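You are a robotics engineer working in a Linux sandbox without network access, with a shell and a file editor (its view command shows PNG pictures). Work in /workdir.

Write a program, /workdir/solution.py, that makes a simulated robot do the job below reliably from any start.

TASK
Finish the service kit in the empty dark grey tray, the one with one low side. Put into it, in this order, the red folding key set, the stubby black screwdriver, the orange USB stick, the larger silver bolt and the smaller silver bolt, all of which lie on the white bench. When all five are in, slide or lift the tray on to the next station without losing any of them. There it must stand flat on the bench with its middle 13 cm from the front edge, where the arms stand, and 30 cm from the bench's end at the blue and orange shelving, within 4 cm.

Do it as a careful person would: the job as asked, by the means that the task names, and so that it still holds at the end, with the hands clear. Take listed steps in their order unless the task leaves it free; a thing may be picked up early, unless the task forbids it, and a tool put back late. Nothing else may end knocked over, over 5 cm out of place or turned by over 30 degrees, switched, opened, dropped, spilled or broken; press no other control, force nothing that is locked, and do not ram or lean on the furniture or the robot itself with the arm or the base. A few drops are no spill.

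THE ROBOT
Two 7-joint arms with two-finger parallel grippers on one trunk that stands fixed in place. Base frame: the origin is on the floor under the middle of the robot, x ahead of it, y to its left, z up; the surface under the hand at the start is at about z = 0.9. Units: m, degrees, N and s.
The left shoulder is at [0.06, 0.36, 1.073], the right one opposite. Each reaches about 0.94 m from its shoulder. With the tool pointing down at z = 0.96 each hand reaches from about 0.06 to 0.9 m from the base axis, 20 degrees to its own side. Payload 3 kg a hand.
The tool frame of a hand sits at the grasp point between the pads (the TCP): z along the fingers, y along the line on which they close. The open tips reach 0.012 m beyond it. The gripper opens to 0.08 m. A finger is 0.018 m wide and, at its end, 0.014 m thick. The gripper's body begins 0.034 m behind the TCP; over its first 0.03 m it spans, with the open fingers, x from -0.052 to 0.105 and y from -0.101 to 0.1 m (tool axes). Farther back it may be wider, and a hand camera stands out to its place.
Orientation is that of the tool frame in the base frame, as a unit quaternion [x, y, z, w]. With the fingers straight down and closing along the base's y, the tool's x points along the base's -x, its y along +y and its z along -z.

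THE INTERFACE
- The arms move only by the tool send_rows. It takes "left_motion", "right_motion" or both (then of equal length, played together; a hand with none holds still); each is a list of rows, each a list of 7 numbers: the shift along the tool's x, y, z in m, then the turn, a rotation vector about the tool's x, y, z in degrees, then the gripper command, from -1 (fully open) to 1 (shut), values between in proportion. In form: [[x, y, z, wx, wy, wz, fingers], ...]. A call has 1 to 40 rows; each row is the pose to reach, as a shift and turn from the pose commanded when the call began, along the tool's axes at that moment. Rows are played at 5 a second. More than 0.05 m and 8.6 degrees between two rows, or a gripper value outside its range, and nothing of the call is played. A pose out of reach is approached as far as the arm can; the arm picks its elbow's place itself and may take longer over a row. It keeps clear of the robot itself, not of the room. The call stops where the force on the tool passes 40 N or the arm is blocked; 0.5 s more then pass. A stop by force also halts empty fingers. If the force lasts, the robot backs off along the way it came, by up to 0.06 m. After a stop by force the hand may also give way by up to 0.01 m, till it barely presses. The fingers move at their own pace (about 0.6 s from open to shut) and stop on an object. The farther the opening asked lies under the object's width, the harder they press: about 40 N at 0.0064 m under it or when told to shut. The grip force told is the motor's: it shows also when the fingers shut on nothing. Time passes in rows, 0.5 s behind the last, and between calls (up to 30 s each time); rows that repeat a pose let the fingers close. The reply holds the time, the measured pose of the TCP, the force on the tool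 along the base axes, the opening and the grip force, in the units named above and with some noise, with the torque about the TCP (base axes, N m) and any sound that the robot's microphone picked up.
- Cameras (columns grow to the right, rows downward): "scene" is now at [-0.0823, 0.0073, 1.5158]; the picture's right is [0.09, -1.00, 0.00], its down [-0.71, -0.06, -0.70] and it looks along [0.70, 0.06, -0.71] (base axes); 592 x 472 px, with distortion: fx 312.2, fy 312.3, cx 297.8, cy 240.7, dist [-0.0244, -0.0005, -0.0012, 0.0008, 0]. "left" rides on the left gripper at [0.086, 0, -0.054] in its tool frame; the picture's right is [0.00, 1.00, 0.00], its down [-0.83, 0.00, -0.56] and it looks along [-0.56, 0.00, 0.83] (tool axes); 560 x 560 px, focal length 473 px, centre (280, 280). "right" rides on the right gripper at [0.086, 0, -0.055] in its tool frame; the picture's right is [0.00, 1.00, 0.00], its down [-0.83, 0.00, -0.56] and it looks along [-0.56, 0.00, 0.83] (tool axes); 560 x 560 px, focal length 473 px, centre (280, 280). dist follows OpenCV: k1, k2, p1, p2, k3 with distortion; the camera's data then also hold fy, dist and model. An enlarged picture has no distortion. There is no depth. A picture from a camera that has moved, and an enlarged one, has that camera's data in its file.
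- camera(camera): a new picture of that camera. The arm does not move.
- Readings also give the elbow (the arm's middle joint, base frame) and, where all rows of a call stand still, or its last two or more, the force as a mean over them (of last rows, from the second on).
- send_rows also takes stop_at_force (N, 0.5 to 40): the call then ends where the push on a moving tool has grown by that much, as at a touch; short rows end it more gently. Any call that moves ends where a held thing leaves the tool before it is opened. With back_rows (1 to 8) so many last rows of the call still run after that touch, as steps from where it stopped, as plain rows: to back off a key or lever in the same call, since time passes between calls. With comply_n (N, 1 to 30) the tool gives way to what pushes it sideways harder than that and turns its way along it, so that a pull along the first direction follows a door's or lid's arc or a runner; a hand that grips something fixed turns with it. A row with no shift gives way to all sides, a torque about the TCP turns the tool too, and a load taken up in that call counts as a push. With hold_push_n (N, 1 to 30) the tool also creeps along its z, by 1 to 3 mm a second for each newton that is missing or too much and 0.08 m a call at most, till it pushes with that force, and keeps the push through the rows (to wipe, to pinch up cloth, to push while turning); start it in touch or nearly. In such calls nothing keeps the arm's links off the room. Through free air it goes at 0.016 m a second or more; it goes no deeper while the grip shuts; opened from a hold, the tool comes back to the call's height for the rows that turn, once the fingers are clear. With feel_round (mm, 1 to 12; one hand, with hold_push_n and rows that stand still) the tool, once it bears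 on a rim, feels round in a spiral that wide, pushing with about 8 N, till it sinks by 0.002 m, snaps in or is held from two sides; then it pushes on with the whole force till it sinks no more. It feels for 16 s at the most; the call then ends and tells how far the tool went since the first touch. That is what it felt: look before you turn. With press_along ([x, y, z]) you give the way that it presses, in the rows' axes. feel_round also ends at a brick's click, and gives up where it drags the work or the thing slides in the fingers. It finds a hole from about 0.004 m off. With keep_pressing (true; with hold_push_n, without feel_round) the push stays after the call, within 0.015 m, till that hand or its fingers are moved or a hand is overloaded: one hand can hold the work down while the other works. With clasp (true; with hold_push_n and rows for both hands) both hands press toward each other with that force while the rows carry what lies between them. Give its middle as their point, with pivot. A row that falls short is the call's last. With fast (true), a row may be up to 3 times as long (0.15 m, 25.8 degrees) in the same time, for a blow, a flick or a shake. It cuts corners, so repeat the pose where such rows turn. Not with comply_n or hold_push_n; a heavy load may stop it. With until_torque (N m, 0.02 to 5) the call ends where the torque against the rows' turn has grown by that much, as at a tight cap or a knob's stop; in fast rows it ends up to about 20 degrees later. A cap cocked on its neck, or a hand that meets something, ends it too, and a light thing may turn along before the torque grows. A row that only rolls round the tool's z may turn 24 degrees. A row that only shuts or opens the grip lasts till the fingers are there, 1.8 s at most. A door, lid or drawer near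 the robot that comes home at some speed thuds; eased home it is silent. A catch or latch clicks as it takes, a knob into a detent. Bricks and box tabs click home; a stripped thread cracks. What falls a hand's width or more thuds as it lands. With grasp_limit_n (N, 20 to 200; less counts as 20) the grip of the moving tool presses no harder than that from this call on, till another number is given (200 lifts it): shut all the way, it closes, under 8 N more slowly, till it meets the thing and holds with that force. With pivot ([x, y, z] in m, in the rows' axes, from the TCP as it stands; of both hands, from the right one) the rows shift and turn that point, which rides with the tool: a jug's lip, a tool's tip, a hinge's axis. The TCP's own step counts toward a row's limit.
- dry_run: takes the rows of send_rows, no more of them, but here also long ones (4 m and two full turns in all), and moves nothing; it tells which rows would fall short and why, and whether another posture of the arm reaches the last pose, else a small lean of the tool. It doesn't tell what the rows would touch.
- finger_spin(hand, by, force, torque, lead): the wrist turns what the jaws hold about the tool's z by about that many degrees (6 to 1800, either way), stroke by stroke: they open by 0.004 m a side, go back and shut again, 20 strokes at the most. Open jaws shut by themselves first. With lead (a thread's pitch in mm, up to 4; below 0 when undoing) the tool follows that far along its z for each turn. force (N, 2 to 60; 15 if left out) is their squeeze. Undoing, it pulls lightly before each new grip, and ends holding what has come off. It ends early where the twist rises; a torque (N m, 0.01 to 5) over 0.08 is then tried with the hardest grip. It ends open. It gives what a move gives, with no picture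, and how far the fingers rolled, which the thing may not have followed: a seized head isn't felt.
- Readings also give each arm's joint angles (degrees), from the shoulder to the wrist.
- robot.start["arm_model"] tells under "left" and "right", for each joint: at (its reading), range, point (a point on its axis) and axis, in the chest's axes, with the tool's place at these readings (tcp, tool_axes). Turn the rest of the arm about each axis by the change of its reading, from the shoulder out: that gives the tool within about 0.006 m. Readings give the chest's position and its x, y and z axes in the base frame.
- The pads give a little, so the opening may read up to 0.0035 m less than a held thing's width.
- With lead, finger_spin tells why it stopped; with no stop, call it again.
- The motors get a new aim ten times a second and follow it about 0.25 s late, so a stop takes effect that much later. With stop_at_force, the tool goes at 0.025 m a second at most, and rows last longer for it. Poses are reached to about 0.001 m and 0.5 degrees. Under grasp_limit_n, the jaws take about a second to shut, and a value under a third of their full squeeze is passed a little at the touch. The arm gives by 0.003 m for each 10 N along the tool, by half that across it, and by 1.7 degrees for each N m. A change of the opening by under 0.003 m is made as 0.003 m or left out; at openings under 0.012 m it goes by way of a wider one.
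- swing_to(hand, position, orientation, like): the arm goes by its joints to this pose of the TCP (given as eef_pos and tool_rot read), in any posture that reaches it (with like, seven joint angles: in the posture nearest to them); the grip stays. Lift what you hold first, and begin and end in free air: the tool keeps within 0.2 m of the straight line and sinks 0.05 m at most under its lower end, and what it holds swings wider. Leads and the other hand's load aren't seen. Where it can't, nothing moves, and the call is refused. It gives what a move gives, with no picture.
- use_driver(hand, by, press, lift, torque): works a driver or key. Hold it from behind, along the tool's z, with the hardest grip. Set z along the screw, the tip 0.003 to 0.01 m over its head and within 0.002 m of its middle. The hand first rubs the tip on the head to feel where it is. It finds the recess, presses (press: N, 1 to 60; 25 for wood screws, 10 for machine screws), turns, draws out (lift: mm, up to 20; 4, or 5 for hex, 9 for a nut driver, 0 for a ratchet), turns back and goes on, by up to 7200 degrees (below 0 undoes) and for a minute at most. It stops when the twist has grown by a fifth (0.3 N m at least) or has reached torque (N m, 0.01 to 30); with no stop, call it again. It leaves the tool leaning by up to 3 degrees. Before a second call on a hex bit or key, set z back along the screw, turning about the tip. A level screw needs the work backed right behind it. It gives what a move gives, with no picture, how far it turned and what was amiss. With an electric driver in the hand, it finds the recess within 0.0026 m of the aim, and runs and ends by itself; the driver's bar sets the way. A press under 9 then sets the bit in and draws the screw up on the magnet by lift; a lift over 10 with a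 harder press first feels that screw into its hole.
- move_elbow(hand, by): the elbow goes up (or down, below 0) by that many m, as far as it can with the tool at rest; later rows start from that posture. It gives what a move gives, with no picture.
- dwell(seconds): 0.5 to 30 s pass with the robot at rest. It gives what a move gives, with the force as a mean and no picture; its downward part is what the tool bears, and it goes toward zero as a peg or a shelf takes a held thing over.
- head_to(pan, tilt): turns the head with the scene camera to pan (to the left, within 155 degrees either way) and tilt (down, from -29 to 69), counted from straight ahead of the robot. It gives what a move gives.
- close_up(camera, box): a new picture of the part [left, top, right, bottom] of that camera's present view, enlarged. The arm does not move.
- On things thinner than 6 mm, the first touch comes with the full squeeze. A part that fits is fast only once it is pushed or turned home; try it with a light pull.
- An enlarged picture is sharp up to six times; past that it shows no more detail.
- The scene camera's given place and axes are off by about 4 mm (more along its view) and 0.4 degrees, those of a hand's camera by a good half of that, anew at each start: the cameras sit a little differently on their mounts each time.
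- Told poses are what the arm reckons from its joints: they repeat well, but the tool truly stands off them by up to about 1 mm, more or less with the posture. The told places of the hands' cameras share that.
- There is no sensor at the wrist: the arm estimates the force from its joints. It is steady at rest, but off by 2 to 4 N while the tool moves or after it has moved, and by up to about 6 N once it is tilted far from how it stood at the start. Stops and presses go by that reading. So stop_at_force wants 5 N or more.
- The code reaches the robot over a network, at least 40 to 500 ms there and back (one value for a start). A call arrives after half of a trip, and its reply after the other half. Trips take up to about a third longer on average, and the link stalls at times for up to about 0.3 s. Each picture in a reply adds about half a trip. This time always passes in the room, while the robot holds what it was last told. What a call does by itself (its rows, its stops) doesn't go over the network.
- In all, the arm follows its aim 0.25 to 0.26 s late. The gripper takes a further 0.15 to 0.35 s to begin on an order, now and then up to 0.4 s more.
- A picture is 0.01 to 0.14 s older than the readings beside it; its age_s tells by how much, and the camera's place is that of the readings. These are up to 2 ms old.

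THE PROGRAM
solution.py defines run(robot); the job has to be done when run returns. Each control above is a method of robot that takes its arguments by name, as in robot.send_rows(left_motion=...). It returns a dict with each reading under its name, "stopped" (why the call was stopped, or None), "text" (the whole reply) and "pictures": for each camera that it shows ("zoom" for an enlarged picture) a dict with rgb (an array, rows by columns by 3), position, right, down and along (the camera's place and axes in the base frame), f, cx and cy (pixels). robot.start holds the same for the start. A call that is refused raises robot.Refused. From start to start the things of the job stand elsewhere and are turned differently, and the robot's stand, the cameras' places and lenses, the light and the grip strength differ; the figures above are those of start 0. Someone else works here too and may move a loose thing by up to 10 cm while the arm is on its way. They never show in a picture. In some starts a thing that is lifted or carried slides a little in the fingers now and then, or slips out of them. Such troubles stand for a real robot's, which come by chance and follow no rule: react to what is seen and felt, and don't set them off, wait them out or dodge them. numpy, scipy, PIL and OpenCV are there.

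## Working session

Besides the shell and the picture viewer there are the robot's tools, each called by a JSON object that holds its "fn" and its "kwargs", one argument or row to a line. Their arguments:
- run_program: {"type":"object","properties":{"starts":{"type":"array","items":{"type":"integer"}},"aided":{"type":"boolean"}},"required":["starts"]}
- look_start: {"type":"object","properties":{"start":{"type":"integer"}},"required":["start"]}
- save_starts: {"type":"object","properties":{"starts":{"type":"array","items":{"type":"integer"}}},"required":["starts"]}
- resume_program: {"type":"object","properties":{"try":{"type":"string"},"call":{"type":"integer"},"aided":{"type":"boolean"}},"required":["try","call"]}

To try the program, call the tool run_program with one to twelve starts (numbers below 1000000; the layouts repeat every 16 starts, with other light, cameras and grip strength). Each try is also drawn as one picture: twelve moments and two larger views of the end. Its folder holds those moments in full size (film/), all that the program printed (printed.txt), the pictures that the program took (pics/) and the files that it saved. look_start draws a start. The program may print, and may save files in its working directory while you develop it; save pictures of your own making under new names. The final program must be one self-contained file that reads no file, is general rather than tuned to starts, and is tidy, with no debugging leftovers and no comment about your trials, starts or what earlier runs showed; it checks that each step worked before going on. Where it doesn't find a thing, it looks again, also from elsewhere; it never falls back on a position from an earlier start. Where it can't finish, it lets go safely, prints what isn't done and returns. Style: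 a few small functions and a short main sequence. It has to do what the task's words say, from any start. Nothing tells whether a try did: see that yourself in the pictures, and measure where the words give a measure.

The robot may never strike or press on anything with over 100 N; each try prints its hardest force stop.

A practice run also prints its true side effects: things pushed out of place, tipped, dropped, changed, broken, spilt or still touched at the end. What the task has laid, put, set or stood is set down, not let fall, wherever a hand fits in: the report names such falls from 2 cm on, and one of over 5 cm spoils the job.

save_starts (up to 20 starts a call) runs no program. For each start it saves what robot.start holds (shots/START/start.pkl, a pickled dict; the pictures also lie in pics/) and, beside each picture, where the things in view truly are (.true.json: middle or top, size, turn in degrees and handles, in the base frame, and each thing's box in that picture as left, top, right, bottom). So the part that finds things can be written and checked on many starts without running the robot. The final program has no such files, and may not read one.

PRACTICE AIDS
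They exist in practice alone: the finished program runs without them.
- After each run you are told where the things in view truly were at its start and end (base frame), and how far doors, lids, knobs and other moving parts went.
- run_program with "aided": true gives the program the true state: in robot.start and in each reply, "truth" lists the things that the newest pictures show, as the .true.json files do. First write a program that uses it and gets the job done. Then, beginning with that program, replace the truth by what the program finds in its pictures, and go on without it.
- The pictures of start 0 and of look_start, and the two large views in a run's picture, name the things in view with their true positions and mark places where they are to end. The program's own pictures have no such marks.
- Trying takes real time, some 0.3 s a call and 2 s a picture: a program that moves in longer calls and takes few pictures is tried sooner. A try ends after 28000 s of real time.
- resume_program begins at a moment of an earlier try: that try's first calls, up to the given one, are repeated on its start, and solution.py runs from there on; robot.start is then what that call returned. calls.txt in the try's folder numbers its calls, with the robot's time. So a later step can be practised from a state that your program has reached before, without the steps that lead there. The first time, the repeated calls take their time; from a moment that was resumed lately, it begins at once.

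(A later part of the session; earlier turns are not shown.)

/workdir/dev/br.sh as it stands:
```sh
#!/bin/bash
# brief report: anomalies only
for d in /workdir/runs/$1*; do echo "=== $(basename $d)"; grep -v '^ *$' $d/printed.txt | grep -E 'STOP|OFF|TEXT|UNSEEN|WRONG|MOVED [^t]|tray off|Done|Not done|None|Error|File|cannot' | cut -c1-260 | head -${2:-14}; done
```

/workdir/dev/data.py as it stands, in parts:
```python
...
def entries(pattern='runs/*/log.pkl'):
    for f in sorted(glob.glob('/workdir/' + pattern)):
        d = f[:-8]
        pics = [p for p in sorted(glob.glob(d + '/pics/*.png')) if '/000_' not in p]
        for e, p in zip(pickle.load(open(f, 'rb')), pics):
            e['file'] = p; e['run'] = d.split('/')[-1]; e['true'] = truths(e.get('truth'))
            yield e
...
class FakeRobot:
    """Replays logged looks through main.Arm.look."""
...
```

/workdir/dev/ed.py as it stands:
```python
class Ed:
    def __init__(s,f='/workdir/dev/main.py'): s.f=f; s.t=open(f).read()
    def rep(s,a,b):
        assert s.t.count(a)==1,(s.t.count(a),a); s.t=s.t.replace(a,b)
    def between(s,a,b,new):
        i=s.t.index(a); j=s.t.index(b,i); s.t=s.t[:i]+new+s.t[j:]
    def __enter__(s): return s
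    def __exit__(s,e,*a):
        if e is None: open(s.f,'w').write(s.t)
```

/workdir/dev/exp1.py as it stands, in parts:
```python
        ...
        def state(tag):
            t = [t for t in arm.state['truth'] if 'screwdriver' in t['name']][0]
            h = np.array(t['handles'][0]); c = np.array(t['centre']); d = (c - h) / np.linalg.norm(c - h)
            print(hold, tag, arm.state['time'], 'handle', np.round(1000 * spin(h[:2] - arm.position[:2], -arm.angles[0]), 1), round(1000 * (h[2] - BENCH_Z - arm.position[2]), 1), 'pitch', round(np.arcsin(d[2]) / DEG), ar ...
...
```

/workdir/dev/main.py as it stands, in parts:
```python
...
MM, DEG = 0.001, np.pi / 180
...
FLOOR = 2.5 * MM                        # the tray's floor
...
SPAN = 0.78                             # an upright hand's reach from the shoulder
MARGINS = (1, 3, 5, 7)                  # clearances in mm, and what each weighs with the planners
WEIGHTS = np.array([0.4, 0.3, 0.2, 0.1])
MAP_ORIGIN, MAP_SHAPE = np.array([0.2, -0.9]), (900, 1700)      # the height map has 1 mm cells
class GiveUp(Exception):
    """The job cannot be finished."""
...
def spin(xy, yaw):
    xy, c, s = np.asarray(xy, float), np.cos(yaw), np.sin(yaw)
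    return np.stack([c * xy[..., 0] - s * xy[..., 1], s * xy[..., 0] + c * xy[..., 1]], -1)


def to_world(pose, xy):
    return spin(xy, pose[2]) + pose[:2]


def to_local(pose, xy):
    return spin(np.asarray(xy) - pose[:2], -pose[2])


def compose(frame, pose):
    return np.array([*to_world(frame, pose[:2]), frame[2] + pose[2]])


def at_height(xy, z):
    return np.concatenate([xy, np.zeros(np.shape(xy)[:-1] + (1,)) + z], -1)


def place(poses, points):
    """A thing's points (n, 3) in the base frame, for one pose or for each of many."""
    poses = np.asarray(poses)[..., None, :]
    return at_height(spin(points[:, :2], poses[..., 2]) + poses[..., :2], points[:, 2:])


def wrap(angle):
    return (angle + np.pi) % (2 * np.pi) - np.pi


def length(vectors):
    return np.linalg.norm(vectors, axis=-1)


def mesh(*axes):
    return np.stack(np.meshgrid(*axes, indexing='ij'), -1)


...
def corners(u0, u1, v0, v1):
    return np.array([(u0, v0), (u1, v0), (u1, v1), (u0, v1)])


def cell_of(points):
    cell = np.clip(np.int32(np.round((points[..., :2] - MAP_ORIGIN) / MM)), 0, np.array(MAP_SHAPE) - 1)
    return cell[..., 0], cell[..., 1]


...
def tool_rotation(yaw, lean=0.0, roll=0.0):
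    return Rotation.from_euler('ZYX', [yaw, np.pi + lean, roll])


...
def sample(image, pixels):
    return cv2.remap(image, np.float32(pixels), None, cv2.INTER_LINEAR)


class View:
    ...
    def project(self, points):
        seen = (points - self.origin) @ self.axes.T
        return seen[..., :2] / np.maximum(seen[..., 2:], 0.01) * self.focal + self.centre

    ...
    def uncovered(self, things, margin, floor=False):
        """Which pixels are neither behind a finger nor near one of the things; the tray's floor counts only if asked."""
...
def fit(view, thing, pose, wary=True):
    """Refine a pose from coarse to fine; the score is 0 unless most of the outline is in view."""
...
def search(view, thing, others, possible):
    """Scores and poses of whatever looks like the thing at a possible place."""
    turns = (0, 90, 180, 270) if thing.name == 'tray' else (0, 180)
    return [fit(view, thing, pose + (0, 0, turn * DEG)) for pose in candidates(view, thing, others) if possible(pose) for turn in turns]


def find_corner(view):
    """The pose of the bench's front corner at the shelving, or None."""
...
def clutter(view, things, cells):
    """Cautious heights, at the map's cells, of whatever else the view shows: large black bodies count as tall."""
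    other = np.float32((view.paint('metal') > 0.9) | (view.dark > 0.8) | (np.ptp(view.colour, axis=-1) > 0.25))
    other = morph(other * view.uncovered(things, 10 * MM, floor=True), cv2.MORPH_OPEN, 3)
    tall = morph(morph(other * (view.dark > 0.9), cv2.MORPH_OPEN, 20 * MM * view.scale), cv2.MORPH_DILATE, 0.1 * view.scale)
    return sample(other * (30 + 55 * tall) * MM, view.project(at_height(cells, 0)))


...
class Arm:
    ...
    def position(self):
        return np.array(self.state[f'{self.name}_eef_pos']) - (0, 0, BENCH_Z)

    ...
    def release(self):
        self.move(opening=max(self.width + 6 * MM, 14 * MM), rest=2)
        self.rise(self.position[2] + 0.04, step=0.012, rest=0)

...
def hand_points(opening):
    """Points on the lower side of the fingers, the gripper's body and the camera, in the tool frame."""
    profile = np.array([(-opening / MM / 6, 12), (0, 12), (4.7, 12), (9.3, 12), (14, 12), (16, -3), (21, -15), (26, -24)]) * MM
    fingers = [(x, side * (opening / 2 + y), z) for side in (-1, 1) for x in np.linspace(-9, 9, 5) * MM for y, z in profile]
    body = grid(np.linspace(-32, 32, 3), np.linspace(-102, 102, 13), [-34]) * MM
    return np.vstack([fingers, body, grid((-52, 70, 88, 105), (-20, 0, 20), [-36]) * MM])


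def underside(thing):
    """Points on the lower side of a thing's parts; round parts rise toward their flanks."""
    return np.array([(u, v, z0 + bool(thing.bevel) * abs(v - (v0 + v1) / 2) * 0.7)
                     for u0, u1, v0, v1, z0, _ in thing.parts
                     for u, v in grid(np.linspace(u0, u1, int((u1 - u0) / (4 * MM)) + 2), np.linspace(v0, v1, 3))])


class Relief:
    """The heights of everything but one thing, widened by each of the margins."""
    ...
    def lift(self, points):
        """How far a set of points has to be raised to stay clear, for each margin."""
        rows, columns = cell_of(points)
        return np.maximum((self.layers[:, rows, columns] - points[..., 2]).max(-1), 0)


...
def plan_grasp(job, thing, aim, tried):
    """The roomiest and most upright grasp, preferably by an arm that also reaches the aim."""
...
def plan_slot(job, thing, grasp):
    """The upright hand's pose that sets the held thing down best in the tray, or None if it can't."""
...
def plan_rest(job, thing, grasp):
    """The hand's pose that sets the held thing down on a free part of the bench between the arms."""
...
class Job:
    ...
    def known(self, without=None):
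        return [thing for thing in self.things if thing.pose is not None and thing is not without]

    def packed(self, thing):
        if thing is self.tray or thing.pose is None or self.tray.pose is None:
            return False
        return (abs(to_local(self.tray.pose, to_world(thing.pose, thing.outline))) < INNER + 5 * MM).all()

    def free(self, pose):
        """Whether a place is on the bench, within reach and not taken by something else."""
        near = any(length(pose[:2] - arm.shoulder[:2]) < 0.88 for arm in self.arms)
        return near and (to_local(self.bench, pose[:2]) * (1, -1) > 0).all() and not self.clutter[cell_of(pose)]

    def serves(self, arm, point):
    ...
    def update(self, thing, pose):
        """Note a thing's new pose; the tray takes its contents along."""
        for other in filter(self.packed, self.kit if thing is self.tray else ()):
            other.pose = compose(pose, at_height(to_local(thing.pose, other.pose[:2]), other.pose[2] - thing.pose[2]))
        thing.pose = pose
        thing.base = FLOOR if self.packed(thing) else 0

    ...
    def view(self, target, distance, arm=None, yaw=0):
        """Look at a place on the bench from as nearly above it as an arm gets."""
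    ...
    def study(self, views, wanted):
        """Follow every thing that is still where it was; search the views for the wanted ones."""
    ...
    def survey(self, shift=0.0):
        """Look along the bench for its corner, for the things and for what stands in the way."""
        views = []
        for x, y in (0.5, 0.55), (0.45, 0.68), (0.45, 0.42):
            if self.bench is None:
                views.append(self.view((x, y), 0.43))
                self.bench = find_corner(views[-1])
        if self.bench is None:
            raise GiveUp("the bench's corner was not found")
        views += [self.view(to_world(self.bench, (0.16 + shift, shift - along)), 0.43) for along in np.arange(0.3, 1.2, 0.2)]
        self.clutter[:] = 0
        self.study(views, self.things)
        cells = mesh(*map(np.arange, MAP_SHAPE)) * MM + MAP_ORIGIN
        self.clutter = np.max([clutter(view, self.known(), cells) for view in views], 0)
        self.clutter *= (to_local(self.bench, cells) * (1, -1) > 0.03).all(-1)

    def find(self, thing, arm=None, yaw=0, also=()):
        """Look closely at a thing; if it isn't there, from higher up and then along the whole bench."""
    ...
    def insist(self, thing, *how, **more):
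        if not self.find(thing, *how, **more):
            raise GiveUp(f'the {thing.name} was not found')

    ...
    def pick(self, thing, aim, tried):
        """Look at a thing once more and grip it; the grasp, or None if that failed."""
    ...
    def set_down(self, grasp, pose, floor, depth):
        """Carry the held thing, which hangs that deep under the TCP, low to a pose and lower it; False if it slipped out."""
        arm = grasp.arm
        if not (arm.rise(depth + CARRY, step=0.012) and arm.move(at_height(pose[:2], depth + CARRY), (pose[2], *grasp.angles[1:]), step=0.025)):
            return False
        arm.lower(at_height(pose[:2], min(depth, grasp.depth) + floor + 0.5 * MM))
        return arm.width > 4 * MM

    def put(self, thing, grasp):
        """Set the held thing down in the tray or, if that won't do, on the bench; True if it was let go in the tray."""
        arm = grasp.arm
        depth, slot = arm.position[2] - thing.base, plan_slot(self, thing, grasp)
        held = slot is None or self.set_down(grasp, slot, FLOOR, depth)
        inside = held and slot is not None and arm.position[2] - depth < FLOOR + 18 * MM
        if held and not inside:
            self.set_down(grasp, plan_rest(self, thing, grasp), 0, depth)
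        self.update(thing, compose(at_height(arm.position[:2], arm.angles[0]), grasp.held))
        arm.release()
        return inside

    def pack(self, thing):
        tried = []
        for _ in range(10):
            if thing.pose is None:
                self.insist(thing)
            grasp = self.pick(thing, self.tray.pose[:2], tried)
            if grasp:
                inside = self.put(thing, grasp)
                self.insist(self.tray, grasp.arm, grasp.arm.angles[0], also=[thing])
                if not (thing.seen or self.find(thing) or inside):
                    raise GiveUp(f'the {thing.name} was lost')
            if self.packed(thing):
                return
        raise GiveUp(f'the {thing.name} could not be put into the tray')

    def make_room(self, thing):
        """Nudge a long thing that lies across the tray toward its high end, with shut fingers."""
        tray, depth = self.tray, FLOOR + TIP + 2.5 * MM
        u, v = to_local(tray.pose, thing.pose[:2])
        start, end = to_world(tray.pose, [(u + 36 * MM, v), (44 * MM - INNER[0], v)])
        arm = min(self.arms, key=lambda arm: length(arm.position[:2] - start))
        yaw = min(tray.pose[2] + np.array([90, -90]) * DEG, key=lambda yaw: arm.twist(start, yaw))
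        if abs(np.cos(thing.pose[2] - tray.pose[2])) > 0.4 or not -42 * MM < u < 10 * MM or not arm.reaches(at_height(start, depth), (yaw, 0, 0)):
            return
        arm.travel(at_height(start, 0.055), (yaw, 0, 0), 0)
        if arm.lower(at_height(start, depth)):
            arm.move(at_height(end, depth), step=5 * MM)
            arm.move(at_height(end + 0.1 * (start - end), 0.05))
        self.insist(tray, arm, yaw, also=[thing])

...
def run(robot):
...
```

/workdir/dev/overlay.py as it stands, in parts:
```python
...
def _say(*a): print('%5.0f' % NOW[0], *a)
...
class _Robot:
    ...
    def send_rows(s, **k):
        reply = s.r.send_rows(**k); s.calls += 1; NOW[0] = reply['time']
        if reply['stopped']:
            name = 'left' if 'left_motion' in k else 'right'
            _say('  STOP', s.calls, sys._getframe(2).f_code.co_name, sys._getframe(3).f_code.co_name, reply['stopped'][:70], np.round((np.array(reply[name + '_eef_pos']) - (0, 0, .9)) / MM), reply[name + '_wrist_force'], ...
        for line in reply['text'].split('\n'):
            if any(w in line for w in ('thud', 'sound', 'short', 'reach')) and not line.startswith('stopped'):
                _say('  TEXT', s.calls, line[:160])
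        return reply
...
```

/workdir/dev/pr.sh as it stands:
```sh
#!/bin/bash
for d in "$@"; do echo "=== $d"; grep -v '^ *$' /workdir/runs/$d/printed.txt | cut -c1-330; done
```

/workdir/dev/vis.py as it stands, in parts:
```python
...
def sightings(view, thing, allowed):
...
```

```bash
cd /workdir; dev/br.sh 010 10
```

```text
=== 010_start211
   52   STOP 23 move rise stopped in row 5 (right hand): the held thing left the tool; the comma [ 584. -348.   61.] [0.2, -1.8, -4.4] 0.0
   57 look 27 0.8s tray (507 -15 -141) e1/-0; UNSEEN key set (569 -346 -9) e1/0
   72   STOP 36 move rise stopped in row 5 (right hand): the held thing left the tool; the comma [ 584. -348.   61.] [0.2, -2.0, -3.0] 0.0
   77 look 40 0.6s tray (506 -15 -141) e1/-0; UNSEEN key set (569 -345 -9) e6/-2
  104   STOP 49 move rise stopped in row 5 (right hand): the held thing left the tool; the comma [ 590. -347.   60.] [0.3, -1.1, -3.8] 0.0
  109 look 53 0.4s tray (507 -15 -141) e1/-0; UNSEEN key set (575 -345 -7) e1/0
  132   STOP 64 move lower stopped in row 16 (right hand): the force on the tool changed by as mu [514.   6.  22.] [-0.7, -2.4, -0.1] 0.0274
Done: the five things are in the tray, and the tray is at the station.
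tray off [ 1. -1.] [('key set', '(-49 3 -90)', 2, 0), ('screwdriver', '(42 -19 91)', 2, 0), ('USB stick', '(-8 11 16)', 2, 90), ('larger bolt', '(-5 -27 91)', 2, 0), ('smaller bolt', '(-6 32 -91)', 2, 22)]
=== 010_start212
   99   width 34.8 z 21.8 slot None 0.0s
  115 look 52 0.9s tray (594 196 74) e3/0; UNSEEN screwdriver (576 -0 -2) e0/0
  171   width 17.2 z 14.7 slot None 0.0s
  186 look 83 0.7s tray (596 197 74) e1/0; UNSEEN USB stick (571 0 3) e1/1
  233   width 13.8 z 13.7 slot None 0.0s
  248 look 114 1.1s tray (597 195 75) e2/1; UNSEEN larger bolt (569 -8 -97) e1/-3
  284   STOP 126 move lower stopped in row 15 (left hand): the force on the tool changed by as muc [620. 188.  24.] [-1.0, -1.1, 3.0] 0.0136
Done: the five things are in the tray, and the tray is at the station.
tray off [1. 1.] [('key set', '(-48 -2 90)', 2, 0), ('screwdriver', '(43 21 -89)', 2, 0), ('USB stick', '(-6 -9 -15)', 2, 90), ('larger bolt', '(-9 -37 -82)', -2, 60), ('smaller bolt', '(-5 33 90)', 2, 0)]
=== 010_start225
  127 look 49 0.3s MOVED screwdriver (686 -243 -38) e0/-3
=== 010_start226
=== 010_start229
  213   STOP 89 move lower stopped in row 15 (left hand): the force on the tool changed by as muc [551. -83.  24.] [-1.1, 0.0, 1.8] 0.01
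Done: the five things are in the tray, and the tray is at the station.
tray off [-1.  2.] [('key set', '(-49 -4 91)', 2, 0), ('screwdriver', '(46 -18 106)', -3, 22), ('USB stick', '(1 15 -179)', 2, 90), ('larger bolt', '(-10 -28 -136)', 2, 0), ('smaller bolt', '(-6 36 94)', 2, 21)]
=== 010_start232
  106   width 34.0 z 23.1 slot None 0.0s
  117   STOP 46 move lower stopped in row 16 (right hand): the force on the tool changed by as mu [522.  80.  26.] [0.2, 0.6, 0.6] 0.0337
  123 look 51 0.9s tray (650 -20 146) e1/0; UNSEEN screwdriver (516 81 -174) e2/-0
Done: the five things are in the tray, and the tray is at the station.
tray off [ 1. -2.] [('key set', '(-50 4 -89)', 2, 0), ('screwdriver', '(43 22 -90)', 2, 0), ('USB stick', '(3 -4 178)', 2, 90), ('larger bolt', '(-5 31 90)', 2, 0), ('smaller bolt', '(-5 -32 93)', 2, 0)]
=== 010_start235
   54   STOP 24 move rise stopped in row 5 (left hand): the held thing left the tool; the comman [682. -33.  61.] [-0.5, -0.2, -0.7] 0.0
   54   TEXT 24 heard: thud
   59 look 28 0.6s tray (542 194 -81) e1/0; UNSEEN key set (682 -33 151) e1/-3
   87   STOP 40 move lower stopped in row 16 (right hand): the force on the tool changed by as mu [542. 213.  17.] [-0.3, -0.2, 1.1] 0.0276
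  130   STOP 60 move set_down stopped in row 13 (right hand): the held thing left the tool; the comm [584.  54.  67.] [-1.6, 0.5, -1.8] 0.0
  135 look 64 0.9s tray (538 195 -81) e3/0; UNSEEN screwdriver (577 53 -171) e47/15
  146 look 67 0.2s MOVED screwdriver (558 10 175) e1/1
  167   STOP 76 move lower stopped in row 16 (left hand): the force on the tool changed by as muc [572. 156.  25.] [-1.8, 0.2, 1.2] 0.034
=== 010_start236
Done: the five things are in the tray, and the tray is at the station.
tray off [ 2. -1.] [('key set', '(-49 -3 90)', 2, 0), ('screwdriver', '(43 -20 91)', 2, 0), ('USB stick', '(-10 4 -1)', 2, 90), ('larger bolt', '(-4 -31 -92)', 2, 0), ('smaller bolt', '(-5 35 89)', 2, 0)]
=== 010_start237
  105 look 48 0.2s UNSEEN screwdriver (476 -221 -105) e92/-5
  109 look 50 0.3s MOVED screwdriver (502 -311 -96) e2/4
  237   STOP 102 move lower stopped in row 15 (left hand): the force on the tool changed by as muc [516.  48.  23.] [-2.9, 1.7, 0.4] 0.0098
Done: the five things are in the tray, and the tray is at the station.
tray off [4. 1.] [('key set', '(-50 -4 90)', 2, 0), ('screwdriver', '(43 20 -91)', 2, 0), ('USB stick', '(-8 -10 -16)', 2, 90), ('larger bolt', '(-6 20 -91)', 2, 0), ('smaller bolt', '(-6 -27 94)', 2, 26)]
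=== 010_start238
  159   width 16.9 z 14.5 slot None 0.0s
  176 look 67 0.8s tray (575 168 87) e2/-0; UNSEEN USB stick (571 -80 -3) e1/-1
  203 look 80 0.2s MOVED USB stick (581 -175 -8) e1/-0
  260   STOP 101 move lower stopped in row 16 (right hand): the force on the tool changed by as mu [538. 164.  23.] [1.6, 0.0, 0.8] 0.0137
  274 look 108 0.4s key set (564 119 -1) e7/2 WRONG true (571 120 -3) IN; smaller bolt (590 28 99) e1/3
Done: the five things are in the tray, and the tray is at the station.
tray off [0. 3.] [('key set', '(-50 3 -90)', 2, 0), ('screwdriver', '(32 -20 91)', 2, 0), ('USB stick', '(-11 20 0)', 2, 90), ('larger bolt', '(-8 35 -91)', 2, 25), ('smaller bolt', '(-6 -22 -32)', 2, 0)]
```

```bash
cd /workdir; cp dev/main.py dev/main_v010.py; cat > /tmp/e1.py <<'EOF'
import sys; sys.path.insert(0,'/workdir/dev')
from ed import Ed
with Ed() as e:
    e.rep("from functools import cache\n", "")
    e.rep("        self.edges, self.paint = cache(self.edges), cache(self.paint)\n", "        self.memory = {}\n")
    e.rep("class View:\n", '''def remembered(method):
    """Work out a view's image only once for each argument."""
    def recall(view, argument):
        if (method, argument) not in view.memory:
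            view.memory[method, argument] = method(view, argument)
        return view.memory[method, argument]
    return recall


class View:
''')
    e.rep("    def edges(self, blur):", '''    def overhead(self, image, corner, cell, shape, height):
        """An image laid onto a level grid whose rows count along x and whose columns count along y."""
        points = at_height(self.origin[:2] + corners(-0.05, 0.05, -0.05, 0.05), height)
        warp = cv2.getPerspectiveTransform(np.float32((points[:, :2] - corner) / cell)[:, ::-1].copy(), np.float32(self.project(points)))
        return cv2.warpPerspective(np.float32(image), warp, shape[::-1], flags=cv2.INTER_LINEAR | cv2.WARP_INVERSE_MAP)

    @remembered
    def edges(self, blur):''')
    e.rep("    def paint(self, kind):", "    @remembered\n    def paint(self, kind):")
    e.rep("self.edges(round(blur))", "self.edges(round(1.5 ** round(np.log(blur) / np.log(1.5))))")
    e.between("    span = np.arange(-view.origin[2]", "def search(", '''    corner = view.origin[:2] - view.origin[2] * (1 + view.axes[2, :2] / view.axes[2, 2])
    shape, reach = (int(2 * view.origin[2] / cell),) * 2, int((1.7 * thing.size + 8 * MM) / cell)
    paint = view.overhead(view.paint(thing.paint) * view.uncovered(others, 3 * MM), corner, cell, shape, thing.parts[:, 5].max() / 2)
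    offsets = mesh(*[np.arange(-reach, reach + 1) * cell] * 2)
    best, yaws = np.zeros_like(paint), np.zeros_like(paint)
    for yaw in np.arange(0, 180, 12) * DEG:
        outside = (abs(spin(offsets, -yaw)) - thing.parts[0, [1, 3]]).max(-1)
        body, ring = np.float32(outside < 0), np.float32((outside > 5 * MM) & (outside < 7 * MM + 0.2 * thing.size))
        scores = cv2.filter2D(paint, -1, body / body.sum() - lonely * ring / ring.sum(), borderType=cv2.BORDER_CONSTANT)
        yaws[scores > best] = yaw
        best = np.maximum(best, scores)
    for _ in range(1 + 2 * lonely):
        _, score, _, (column, row) = cv2.minMaxLoc(best)
        if score < 0.25:
            return
        yield np.array([*corner + (row * cell, column * cell), yaws[row, column]])
        cv2.circle(best, (column, row), int(0.7 * thing.size / cell), 0, cv2.FILLED)


''')
    e.rep("def clutter(view, things, cells):\n    \"\"\"Cautious heights, at the map's cells, of whatever", "def clutter(view, things):\n    \"\"\"A map of cautious heights for whatever")
    e.rep("    return sample(other * (30 + 55 * tall) * MM, view.project(at_height(cells, 0)))\n", "    return view.overhead(other * (30 + 55 * tall) * MM, MAP_ORIGIN, MM, MAP_SHAPE, 0)\n")
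    e.between("        cells = mesh(*map(np.arange, MAP_SHAPE))", "    def find(", '''        inland = footprint(self.bench, corners(0.03, 0.7, -1.6, -0.03), 1)
        self.clutter = inland * np.max([clutter(view, self.known()) for view in views], 0)

''')
    e.rep("def solids(thing):", '''def footprint(pose, polygon, height):
    """A map that is that high within a convex polygon."""
    cells = np.int32(np.round((to_world(pose, polygon) - MAP_ORIGIN) / MM))
    return cv2.fillConvexPoly(np.zeros(MAP_SHAPE, np.float32), cells[:, ::-1].copy(), height)


def solids(thing):''')
    e.between("                polygon = np.column_stack(cell_of(", "        self.layers =", '''                np.maximum(heights, footprint(thing.pose, corners(u0, u1, v0 * wide, v1 * wide), thing.base + top * high), out=heights)
''')
    e.rep("length(spots - (job.bench[0], 0))", "length(spots - (job.bench[0] + 0.16, 0))")
EOF
python3 /tmp/e1.py; sed -i '/^cells = mesh/d; s/clutter(view, job.known(), cells)/clutter(view, job.known())/; s/del views,cells/del views/' /tmp/mem.py; python3 /tmp/mem.py
cat > dev/stest.py <<'EOF'
"""Replay the first survey of every logged run."""
import sys,pickle,time; sys.path.insert(0,'/workdir/dev')
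from data import *
from main import *
from multiprocessing import Pool
cv2.setNumThreads(1)
def one(es):
    robot=FakeRobot(); job=Job(robot); sv=es[:6]; views=[robot.view(job,e) for e in sv]; T={}
    for e in sv: T.update(e['true'])
    job.bench=find_corner(views[0]); job.study(views,job.things)
    return es[0]['run']+' corner %.0f '%(length(job.bench[:2]-T['bench'][0][:2])/MM)+' '.join('%s'%('NONE' if t.pose is None else '%.0f/%.0f'%(length(t.pose[:2]-T[t.name][0][:2])/MM,wrap(t.pose[2]-T[t.name][0][2])/DEG)) for t in job.things)
if __name__=='__main__':
    by={}
    for pat in sys.argv[1:]:
        for e in entries('runs/'+pat+'*/log.pkl'): by.setdefault(e['run'],[]).append(e)
    with Pool(2) as p: print('\n'.join(p.map(one,list(by.values()),chunksize=1)))
EOF
time python3 dev/stest.py 008 009 010
```

```text
import 77 MB 77 now 0.5s
views 201 MB 161 now 1.4s
corner 241 MB 179 now 1.7s
study 263 MB 264 now 12.3s
clutter 328 MB 294 now 12.6s
grasp 328 MB 294 now 12.9s
slot 328 MB 294 now 13.0s
looks 328 MB 294 now 21.6s
008_start201 corner 2 3/-0 3/1 2/1 3/1 1/1 2/-0
008_start202 corner 2 1/-0 1/0 2/-1 1/-1 1/1 1/-1
009_start202 corner 1 1/-0 2/0 2/-1 1/-0 2/1 2/3
009_start208 corner 1 1/0 2/0 1/-1 2/-0 2/-4 1/-0
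009_start211 corner 1 2/-0 3/0 2/-1 1/-1 591/-75 NONE
009_start212 corner 1 2/0 1/-0 1/-0 3/1 1/-4 1/1
009_start214 corner 2 1/-0 0/-0 1/-1 3/-1 2/0 1/2
009_start215 corner 3 1/0 0/-0 1/1 2/-0 2/-0 3/0
010_start211 corner 1 2/-0 3/0 3/-1 1/-1 1/6 1/2
010_start212 corner 1 2/0 0/-0 0/-3 2/0 1/-1 2/1
010_start225 corner 2 1/-1 1/-1 2/-1 2/-1 2/-1 1/-0
010_start226 corner 2 2/-1 2/-1 3/-0 2/1 2/-1 1/-1
010_start229 corner 1 3/0 1/1 1/-0 1/1 1/3 1/-1
010_start232 corner 3 1/0 1/0 2/-0 2/-2 2/1 3/-1
010_start235 corner 1 1/0 1/0 1/-0 2/0 1/1 1/9
010_start236 corner 2 1/0 2/0 1/0 2/-0 0/2 1/3
010_start237 corner 2 1/0 1/-0 1/-2 1/1 6/-176 1/0
010_start238 corner 0 1/-0 2/-0 0/0 1/-0 1/-0 0/0
real	1m40.099s
user	3m16.267s
sys	0m0.954s
```

```bash
cd /workdir; cat > /tmp/e1.py <<'EOF'
import sys; sys.path.insert(0,'/workdir/dev')
from ed import Ed
with Ed() as e:
    e.between("    def study(self, views, wanted):", "    def survey(", '''    def sightings(self, view, thing, wanted):
        """Scores and poses for a thing: where it was, which is favoured, and all over the view if it is wanted."""
        if thing.pose is not None:
            score, pose = fit(view, thing, thing.pose, wary=not self.packed(thing))
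            yield score + 0.15, pose
        if thing in wanted:
            others = [other for other in self.known() if other.paint != thing.paint or other not in wanted]
            yield from search(view, thing, [] if thing is self.tray else others, self.free)

    def study(self, views, wanted):
        """Note where the views show each thing; of things that look alike, the surest sighting is placed first."""
        for paint, alike in groupby(self.things, lambda thing: thing.paint):
            alike, placed = list(alike), []
            found = [(*sighting, thing) for thing in alike for view in views for sighting in self.sightings(view, thing, wanted)]
            for score, pose, thing in sorted(found, key=lambda sighting: -sighting[0]):
                taken = any(other is thing or length(other.pose[:2] - pose[:2]) < 8 * MM for other in placed)
                if score > (0.75 if paint == 'metal' else 0.85) and not taken:
                    self.update(thing, pose)
                    placed.append(thing)
            for thing in alike:
                thing.seen = thing in placed

''')
    e.rep("from itertools import product", "from itertools import groupby, product")
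    e.rep("        thing.pose, felt.pose = felt.pose, thing.pose\n", "        thing.pose, felt.pose = None, thing.pose\n")
EOF
python3 /tmp/e1.py; python3 dev/stest.py 009_start211 010_start211 010_start237 009_start208
cat > dev/lay.py <<'EOF'
import sys; sys.path.insert(0,'/workdir/dev')
from data import *
import main
from main import *
from multiprocessing import Pool
cv2.setNumThreads(1)
def one(W):
    main.WEIGHTS=np.array(W); rng=np.random.default_rng(0); out=[]
    for k in range(10):
        job=Job(FakeRobot()); job.bench=np.array([.42,.63,0]); job.tray.pose=np.array([.55,.1,rng.uniform(-3,3)]); tr=job.tray.pose
        job.update(job.kit[0],compose(tr,np.array([(-49.5+rng.normal()*1.2)*MM,0,90*DEG])))
        job.update(job.kit[1],compose(tr,np.array([(42+rng.normal()*2)*MM,20*MM,-90*DEG])))
        s=''
        for t,w in zip(job.kit[2:],(17.2,13.7,9.8)):
            t.pose=np.array([.6,.3,rng.uniform(-3,3)]); g=plan_grasp(job,t,tr[:2],[]); g.arm.state=dict(g.arm.state); g.arm.state[g.arm.name+'_grip_width']=w*MM
            slot=plan_slot(job,t,g); p=compose(slot,g.held); r=Relief(job,t)
            hand=tool_rotation(0).apply(hand_points(w*MM+6*MM))+(0,0,g.depth); pts=np.vstack([place(g.held,underside(t)),hand])+(0,0,FLOOR)
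            l=r.lift(place(slot,pts)); job.update(t,p); u,v=to_local(tr,p[:2])/MM
            s+=' (%3.0f %3.0f %4.0f)L%.0f/%.0f'%(u,v,wrap(p[2]-tr[2])/DEG,l[0]/MM,l[1]/MM)
        out.append(s)
    return str(W)+'\n'+'\n'.join(out)
if __name__=='__main__':
    with Pool(2) as p: print('\n'.join(p.map(one,eval(sys.argv[1]))))
EOF
python3 dev/lay.py "[(.4,.3,.2,.1),(.55,.33,.08,.04)]"
```

```text
009_start211 corner 1 2/-0 3/0 2/-1 1/-1 7/-172 1/1
010_start211 corner 1 2/-0 3/0 3/-1 1/-1 1/6 1/2
010_start237 corner 2 1/0 1/-0 1/-2 1/1 6/-176 1/0
009_start208 corner 1 1/0 2/0 1/-1 2/-0 2/-4 1/-0
(0.4, 0.3, 0.2, 0.1)
 (  3  -6 -180)L0/0 ( -6  30   90)L0/0 ( -4 -32   90)L0/0
 (  2  -5 -180)L0/0 ( -6  32   90)L0/1 ( -4 -32   90)L0/0
 ( -9 -18    0)L0/0 ( -4 -29   90)L6/6 ( -6  32  -90)L0/1
 (  4 -19 -180)L0/1 ( -6  34   90)L0/1 ( -4 -32   90)L7/7
 (  4 -21 -180)L1/1 ( -7  29  -90)L0/1 ( -4 -34  -90)L7/7
 ( -6 -11  -15)L0/0 ( -6  30  -90)L0/1 ( -5 -34  -90)L6/7
 ( -9  -2    0)L0/0 ( -6  30  -90)L0/0 ( -4 -34  -90)L0/0
 (  1  -4 -180)L0/0 ( -5 -33  -90)L0/0 ( -4  32  -90)L0/0
 (  5 -20 -180)L0/1 ( -5  28  -90)L0/1 ( -4 -34  -90)L7/7
 (  2  -4 -180)L0/0 ( -5  33   90)L0/1 ( -4 -34  -90)L0/0
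(0.55, 0.33, 0.08, 0.04)
 (  3  -4 -180)L0/0 ( -6  33   90)L0/0 ( -4 -32   90)L0/0
 (  2  -5 -180)L0/0 ( -6  34   90)L0/1 ( -4 -32   90)L0/0
 (-11  -0    0)L0/0 ( -1 -29   90)L0/0 ( -6  34  -90)L0/1
 (  3  -5 -180)L0/0 ( -6  34   90)L0/1 ( -4 -32   90)L0/0
 (  2  -5 -180)L0/0 ( -4 -35  -90)L0/0 ( -7  32  -90)L0/0
 (  2  -5 -180)L0/0 ( -5 -33  -90)L0/0 ( -6  32  -90)L0/0
 ( -9  -2    0)L0/0 ( -3 -34  -90)L0/0 ( -6  32  -90)L0/0
 (  2  -3 -180)L0/0 ( -5 -33  -90)L0/0 ( -4  32  -90)L0/0
 (  3  -5 -180)L0/0 ( -4 -35  -90)L0/0 ( -6  32  -90)L0/0
 (  2  -4 -180)L0/0 ( -5  33   90)L0/1 ( -4 -34  -90)L0/0
```

```bash
cd /workdir; cat > /tmp/e1.py <<'EOF'
import sys; sys.path.insert(0,'/workdir/dev')
from ed import Ed
with Ed() as e:
    e.rep("WEIGHTS = np.array([0.4, 0.3, 0.2, 0.1])", "WEIGHTS = np.array([0.54, 0.32, 0.09, 0.05])")
    e.rep('''        if thing.pose is not None:
            score, pose = fit(view, thing, thing.pose, wary=not self.packed(thing))
            yield score + 0.15, pose
''','''        if thing.pose is not None:
            for turn in (0, np.pi) if thing.paint == 'metal' else (0,):
                score, pose = fit(view, thing, thing.pose + (0, 0, turn), wary=not self.packed(thing))
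                yield score + 0.15, pose
''')
EOF
python3 /tmp/e1.py; dev/pr.sh 010_start211 | sed -n '5,28p' | cut -c1-170; dev/pr.sh 009_start211 | sed -n '5,14p' | cut -c1-170
```

```text
   42 look 18 0.4s key set (570 -346 -9) e1/0
   42   grasp key set right (2, 0, 0, 0, 0) cost 3.2 depth 15.0 yaw -9 0.1s
   50   width 27.7 z 15.1 slot (-19 3 -90) 0.3s
   52   STOP 23 move rise stopped in row 5 (right hand): the held thing left the tool; the comma [ 584. -348.   61.] [0.2, -1.8, -4.4] 0.0
   52   release 23 z 61.4 width 0.0
   57 look 27 0.8s tray (507 -15 -141) e1/-0; UNSEEN key set (569 -346 -9) e1/0
   60 look 29 0.4s key set (570 -346 -9) e0/-0
   60   grasp key set right (2, 0, 0, 0, 0) cost 3.3 depth 15.0 yaw -9 0.1s
   62 look 31 0.4s key set (570 -345 -9) e1/-0
   62   grasp key set right (2, 0, 0, 0, 0) cost 4.0 depth 15.0 yaw -9 0.1s
   70   width 27.7 z 14.4 slot (-19 3 -90) 0.2s
   72   STOP 36 move rise stopped in row 5 (right hand): the held thing left the tool; the comma [ 584. -348.   61.] [0.2, -2.0, -3.0] 0.0
   72   release 36 z 61.1 width 0.0
   77 look 40 0.6s tray (506 -15 -141) e1/-0; UNSEEN key set (569 -345 -9) e6/-2
   80 look 42 0.4s key set (575 -346 -7) e0/0
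   80   grasp key set right (2, 0, 0, 0, 0) cost 3.2 depth 15.0 yaw -7 0.1s
   82 look 44 0.4s key set (575 -345 -7) e1/0
   82   grasp key set right (2, 0, 0, 0, 0) cost 3.0 depth 15.0 yaw -7 0.1s
  102   width 27.7 z 15.3 slot (-19 3 -90) 0.2s
  104   STOP 49 move rise stopped in row 5 (right hand): the held thing left the tool; the comma [ 590. -347.   60.] [0.3, -1.1, -3.8] 0.0
  104   release 49 z 60.5 width 0.0
  109 look 53 0.4s tray (507 -15 -141) e1/-0; UNSEEN key set (575 -345 -7) e1/0
  112 look 55 0.4s key set (575 -345 -7) e1/0
  112   grasp key set right (2, 0, 0, 0, 0) cost 4.0 depth 15.0 yaw -7 0.1s
   46 look 18 0.5s key set (570 -346 -9) e1/0
   46   grasp key set right (2, 0, 0, 10, 0) cost 5.3 depth 15.0 yaw -9 0.1s
   54   width 27.7 z 15.0 slot (-20 3 -90) 0.3s
   55   STOP 23 move rise stopped in row 5 (right hand): the held thing left the tool; the comma [ 586. -348.   60.] [0.8, -2.0, -3.6] 0.0
   55   release 23 z 60.2 width 0.0
   60 look 27 0.8s tray (507 -15 -141) e1/-0; UNSEEN key set (570 -346 -9) e1/0
   64 look 29 0.5s key set (571 -344 -9) e1/-0
   64   grasp key set right (2, 0, 0, 10, 0) cost 5.9 depth 15.0 yaw -9 0.2s
   66 look 31 0.5s key set (571 -344 -9) e1/-0
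   66   grasp key set right (2, 0, 0, 10, 0) cost 5.9 depth 15.0 yaw -9 0.2s
```

```bash
cd /workdir; cat > /tmp/e1.py <<'EOF'
import sys; sys.path.insert(0,'/workdir/dev')
from ed import Ed
with Ed() as e:
    e.rep("if score > (0.75 if paint == 'metal' else 0.85) and not taken:", "if score > SURE and not taken:")
    e.rep("        for paint, alike in groupby(", "        for _, alike in groupby(")
    e.rep("MARGINS = (", "SURE = 0.8                              # the least score of a sighting\nMARGINS = (")
    e.between("        self.clutter[:] = 0\n", "    def find(", '''        afresh = len(self.known()) < len(self.things)       # a thing not yet known may have been mapped as clutter
        self.clutter *= not afresh
        self.study(views, self.things)
        if afresh:
            inland = footprint(self.bench, corners(0.03, 0.7, -1.6, -0.03), 1)
            self.clutter = inland * np.max([clutter(view, self.known()) for view in views], 0)

''')
    e.rep("        return near and (to_local(self.bench, pose[:2]) * (1, -1) > 0).all() and not self.clutter[cell_of(pose)]\n",
          "        around = pose[:2] + corners(-1, 1, -1, 1) * 5 * MM\n        return near and (to_local(self.bench, around) * (1, -1) > 0).all() and not self.clutter[cell_of(around)].any()\n")
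    e.between("    def put(self, thing, grasp):", "    def make_room(", '''    def put(self, thing, grasp):
        """Set the held thing down in the tray; if there is no slot, or it meets something high there, on the bench."""
        arm = grasp.arm
        depth, slot = arm.position[2] - thing.base, plan_slot(self, thing, grasp)
        if slot is None or self.set_down(grasp, slot, FLOOR, depth) and arm.position[2] - depth > FLOOR + 18 * MM:
            self.set_down(grasp, plan_rest(self, thing, grasp), 0, depth)
        self.update(thing, compose(at_height(arm.position[:2], arm.angles[0]), grasp.held))
        arm.release()

    def pack(self, thing):
        """Pick and put until a look shows the thing in the tray, or nowhere else after it was let go there."""
        tried = []
        for _ in range(12):
            if thing.pose is None:
                self.insist(thing)
            grasp = self.pick(thing, self.tray.pose[:2], tried)
            if grasp:
                self.put(thing, grasp)
                self.insist(self.tray, grasp.arm, grasp.arm.angles[0], also=[thing])
                if not (thing.seen or self.find(thing) or self.packed(thing)):
                    raise GiveUp(f'the {thing.name} was lost')
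            if self.packed(thing):
                return
        raise GiveUp(f'the {thing.name} could not be put into the tray')

''')
with Ed('/workdir/dev/overlay.py') as e:
    e.rep("_say('  STOP', s.calls, sys._getframe(2).f_code.co_name, sys._getframe(3).f_code.co_name, reply['stopped'][:70], np.round((np.array(reply[name + '_eef_pos']) - (0, 0, .9)) / MM), reply[name + '_wrist_force'], reply[name + '_grip_width'])",
          "_say('  STOP', s.calls, sys._getframe(3).f_code.co_name, sys._getframe(4).f_code.co_name, 'slip' if 'left the tool' in reply['stopped'] else 'touch' if 'force on the tool changed' in reply['stopped'] else reply['stopped'][:90], np.round((np.array(reply[name + '_eef_pos']) - (0, 0, .9)) / MM), reply[name + '_grip_width'])")
EOF
python3 /tmp/e1.py; cat dev/main.py dev/overlay.py > solution.py; python3 -c "import solution"; sed -i "s/grep -E 'STOP/sed 's\/look [0-9]* [0-9.]*s tray ([^)]*) e[^;]*;\/\/' | grep -E 'STOP/" dev/br.sh; cat dev/br.sh
```

```text
#!/bin/bash
# brief report: anomalies only
for d in /workdir/runs/$1*; do echo "=== $(basename $d)"; grep -v '^ *$' $d/printed.txt | sed 's/look [0-9]* [0-9.]*s tray ([^)]*) e[^;]*;//' | grep -E 'STOP|OFF|TEXT|UNSEEN|WRONG|MOVED [^t]|tray off|Done|Not done|None|Error|File|cannot' | cut -c1-260 | head -${2:-14}; done
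```

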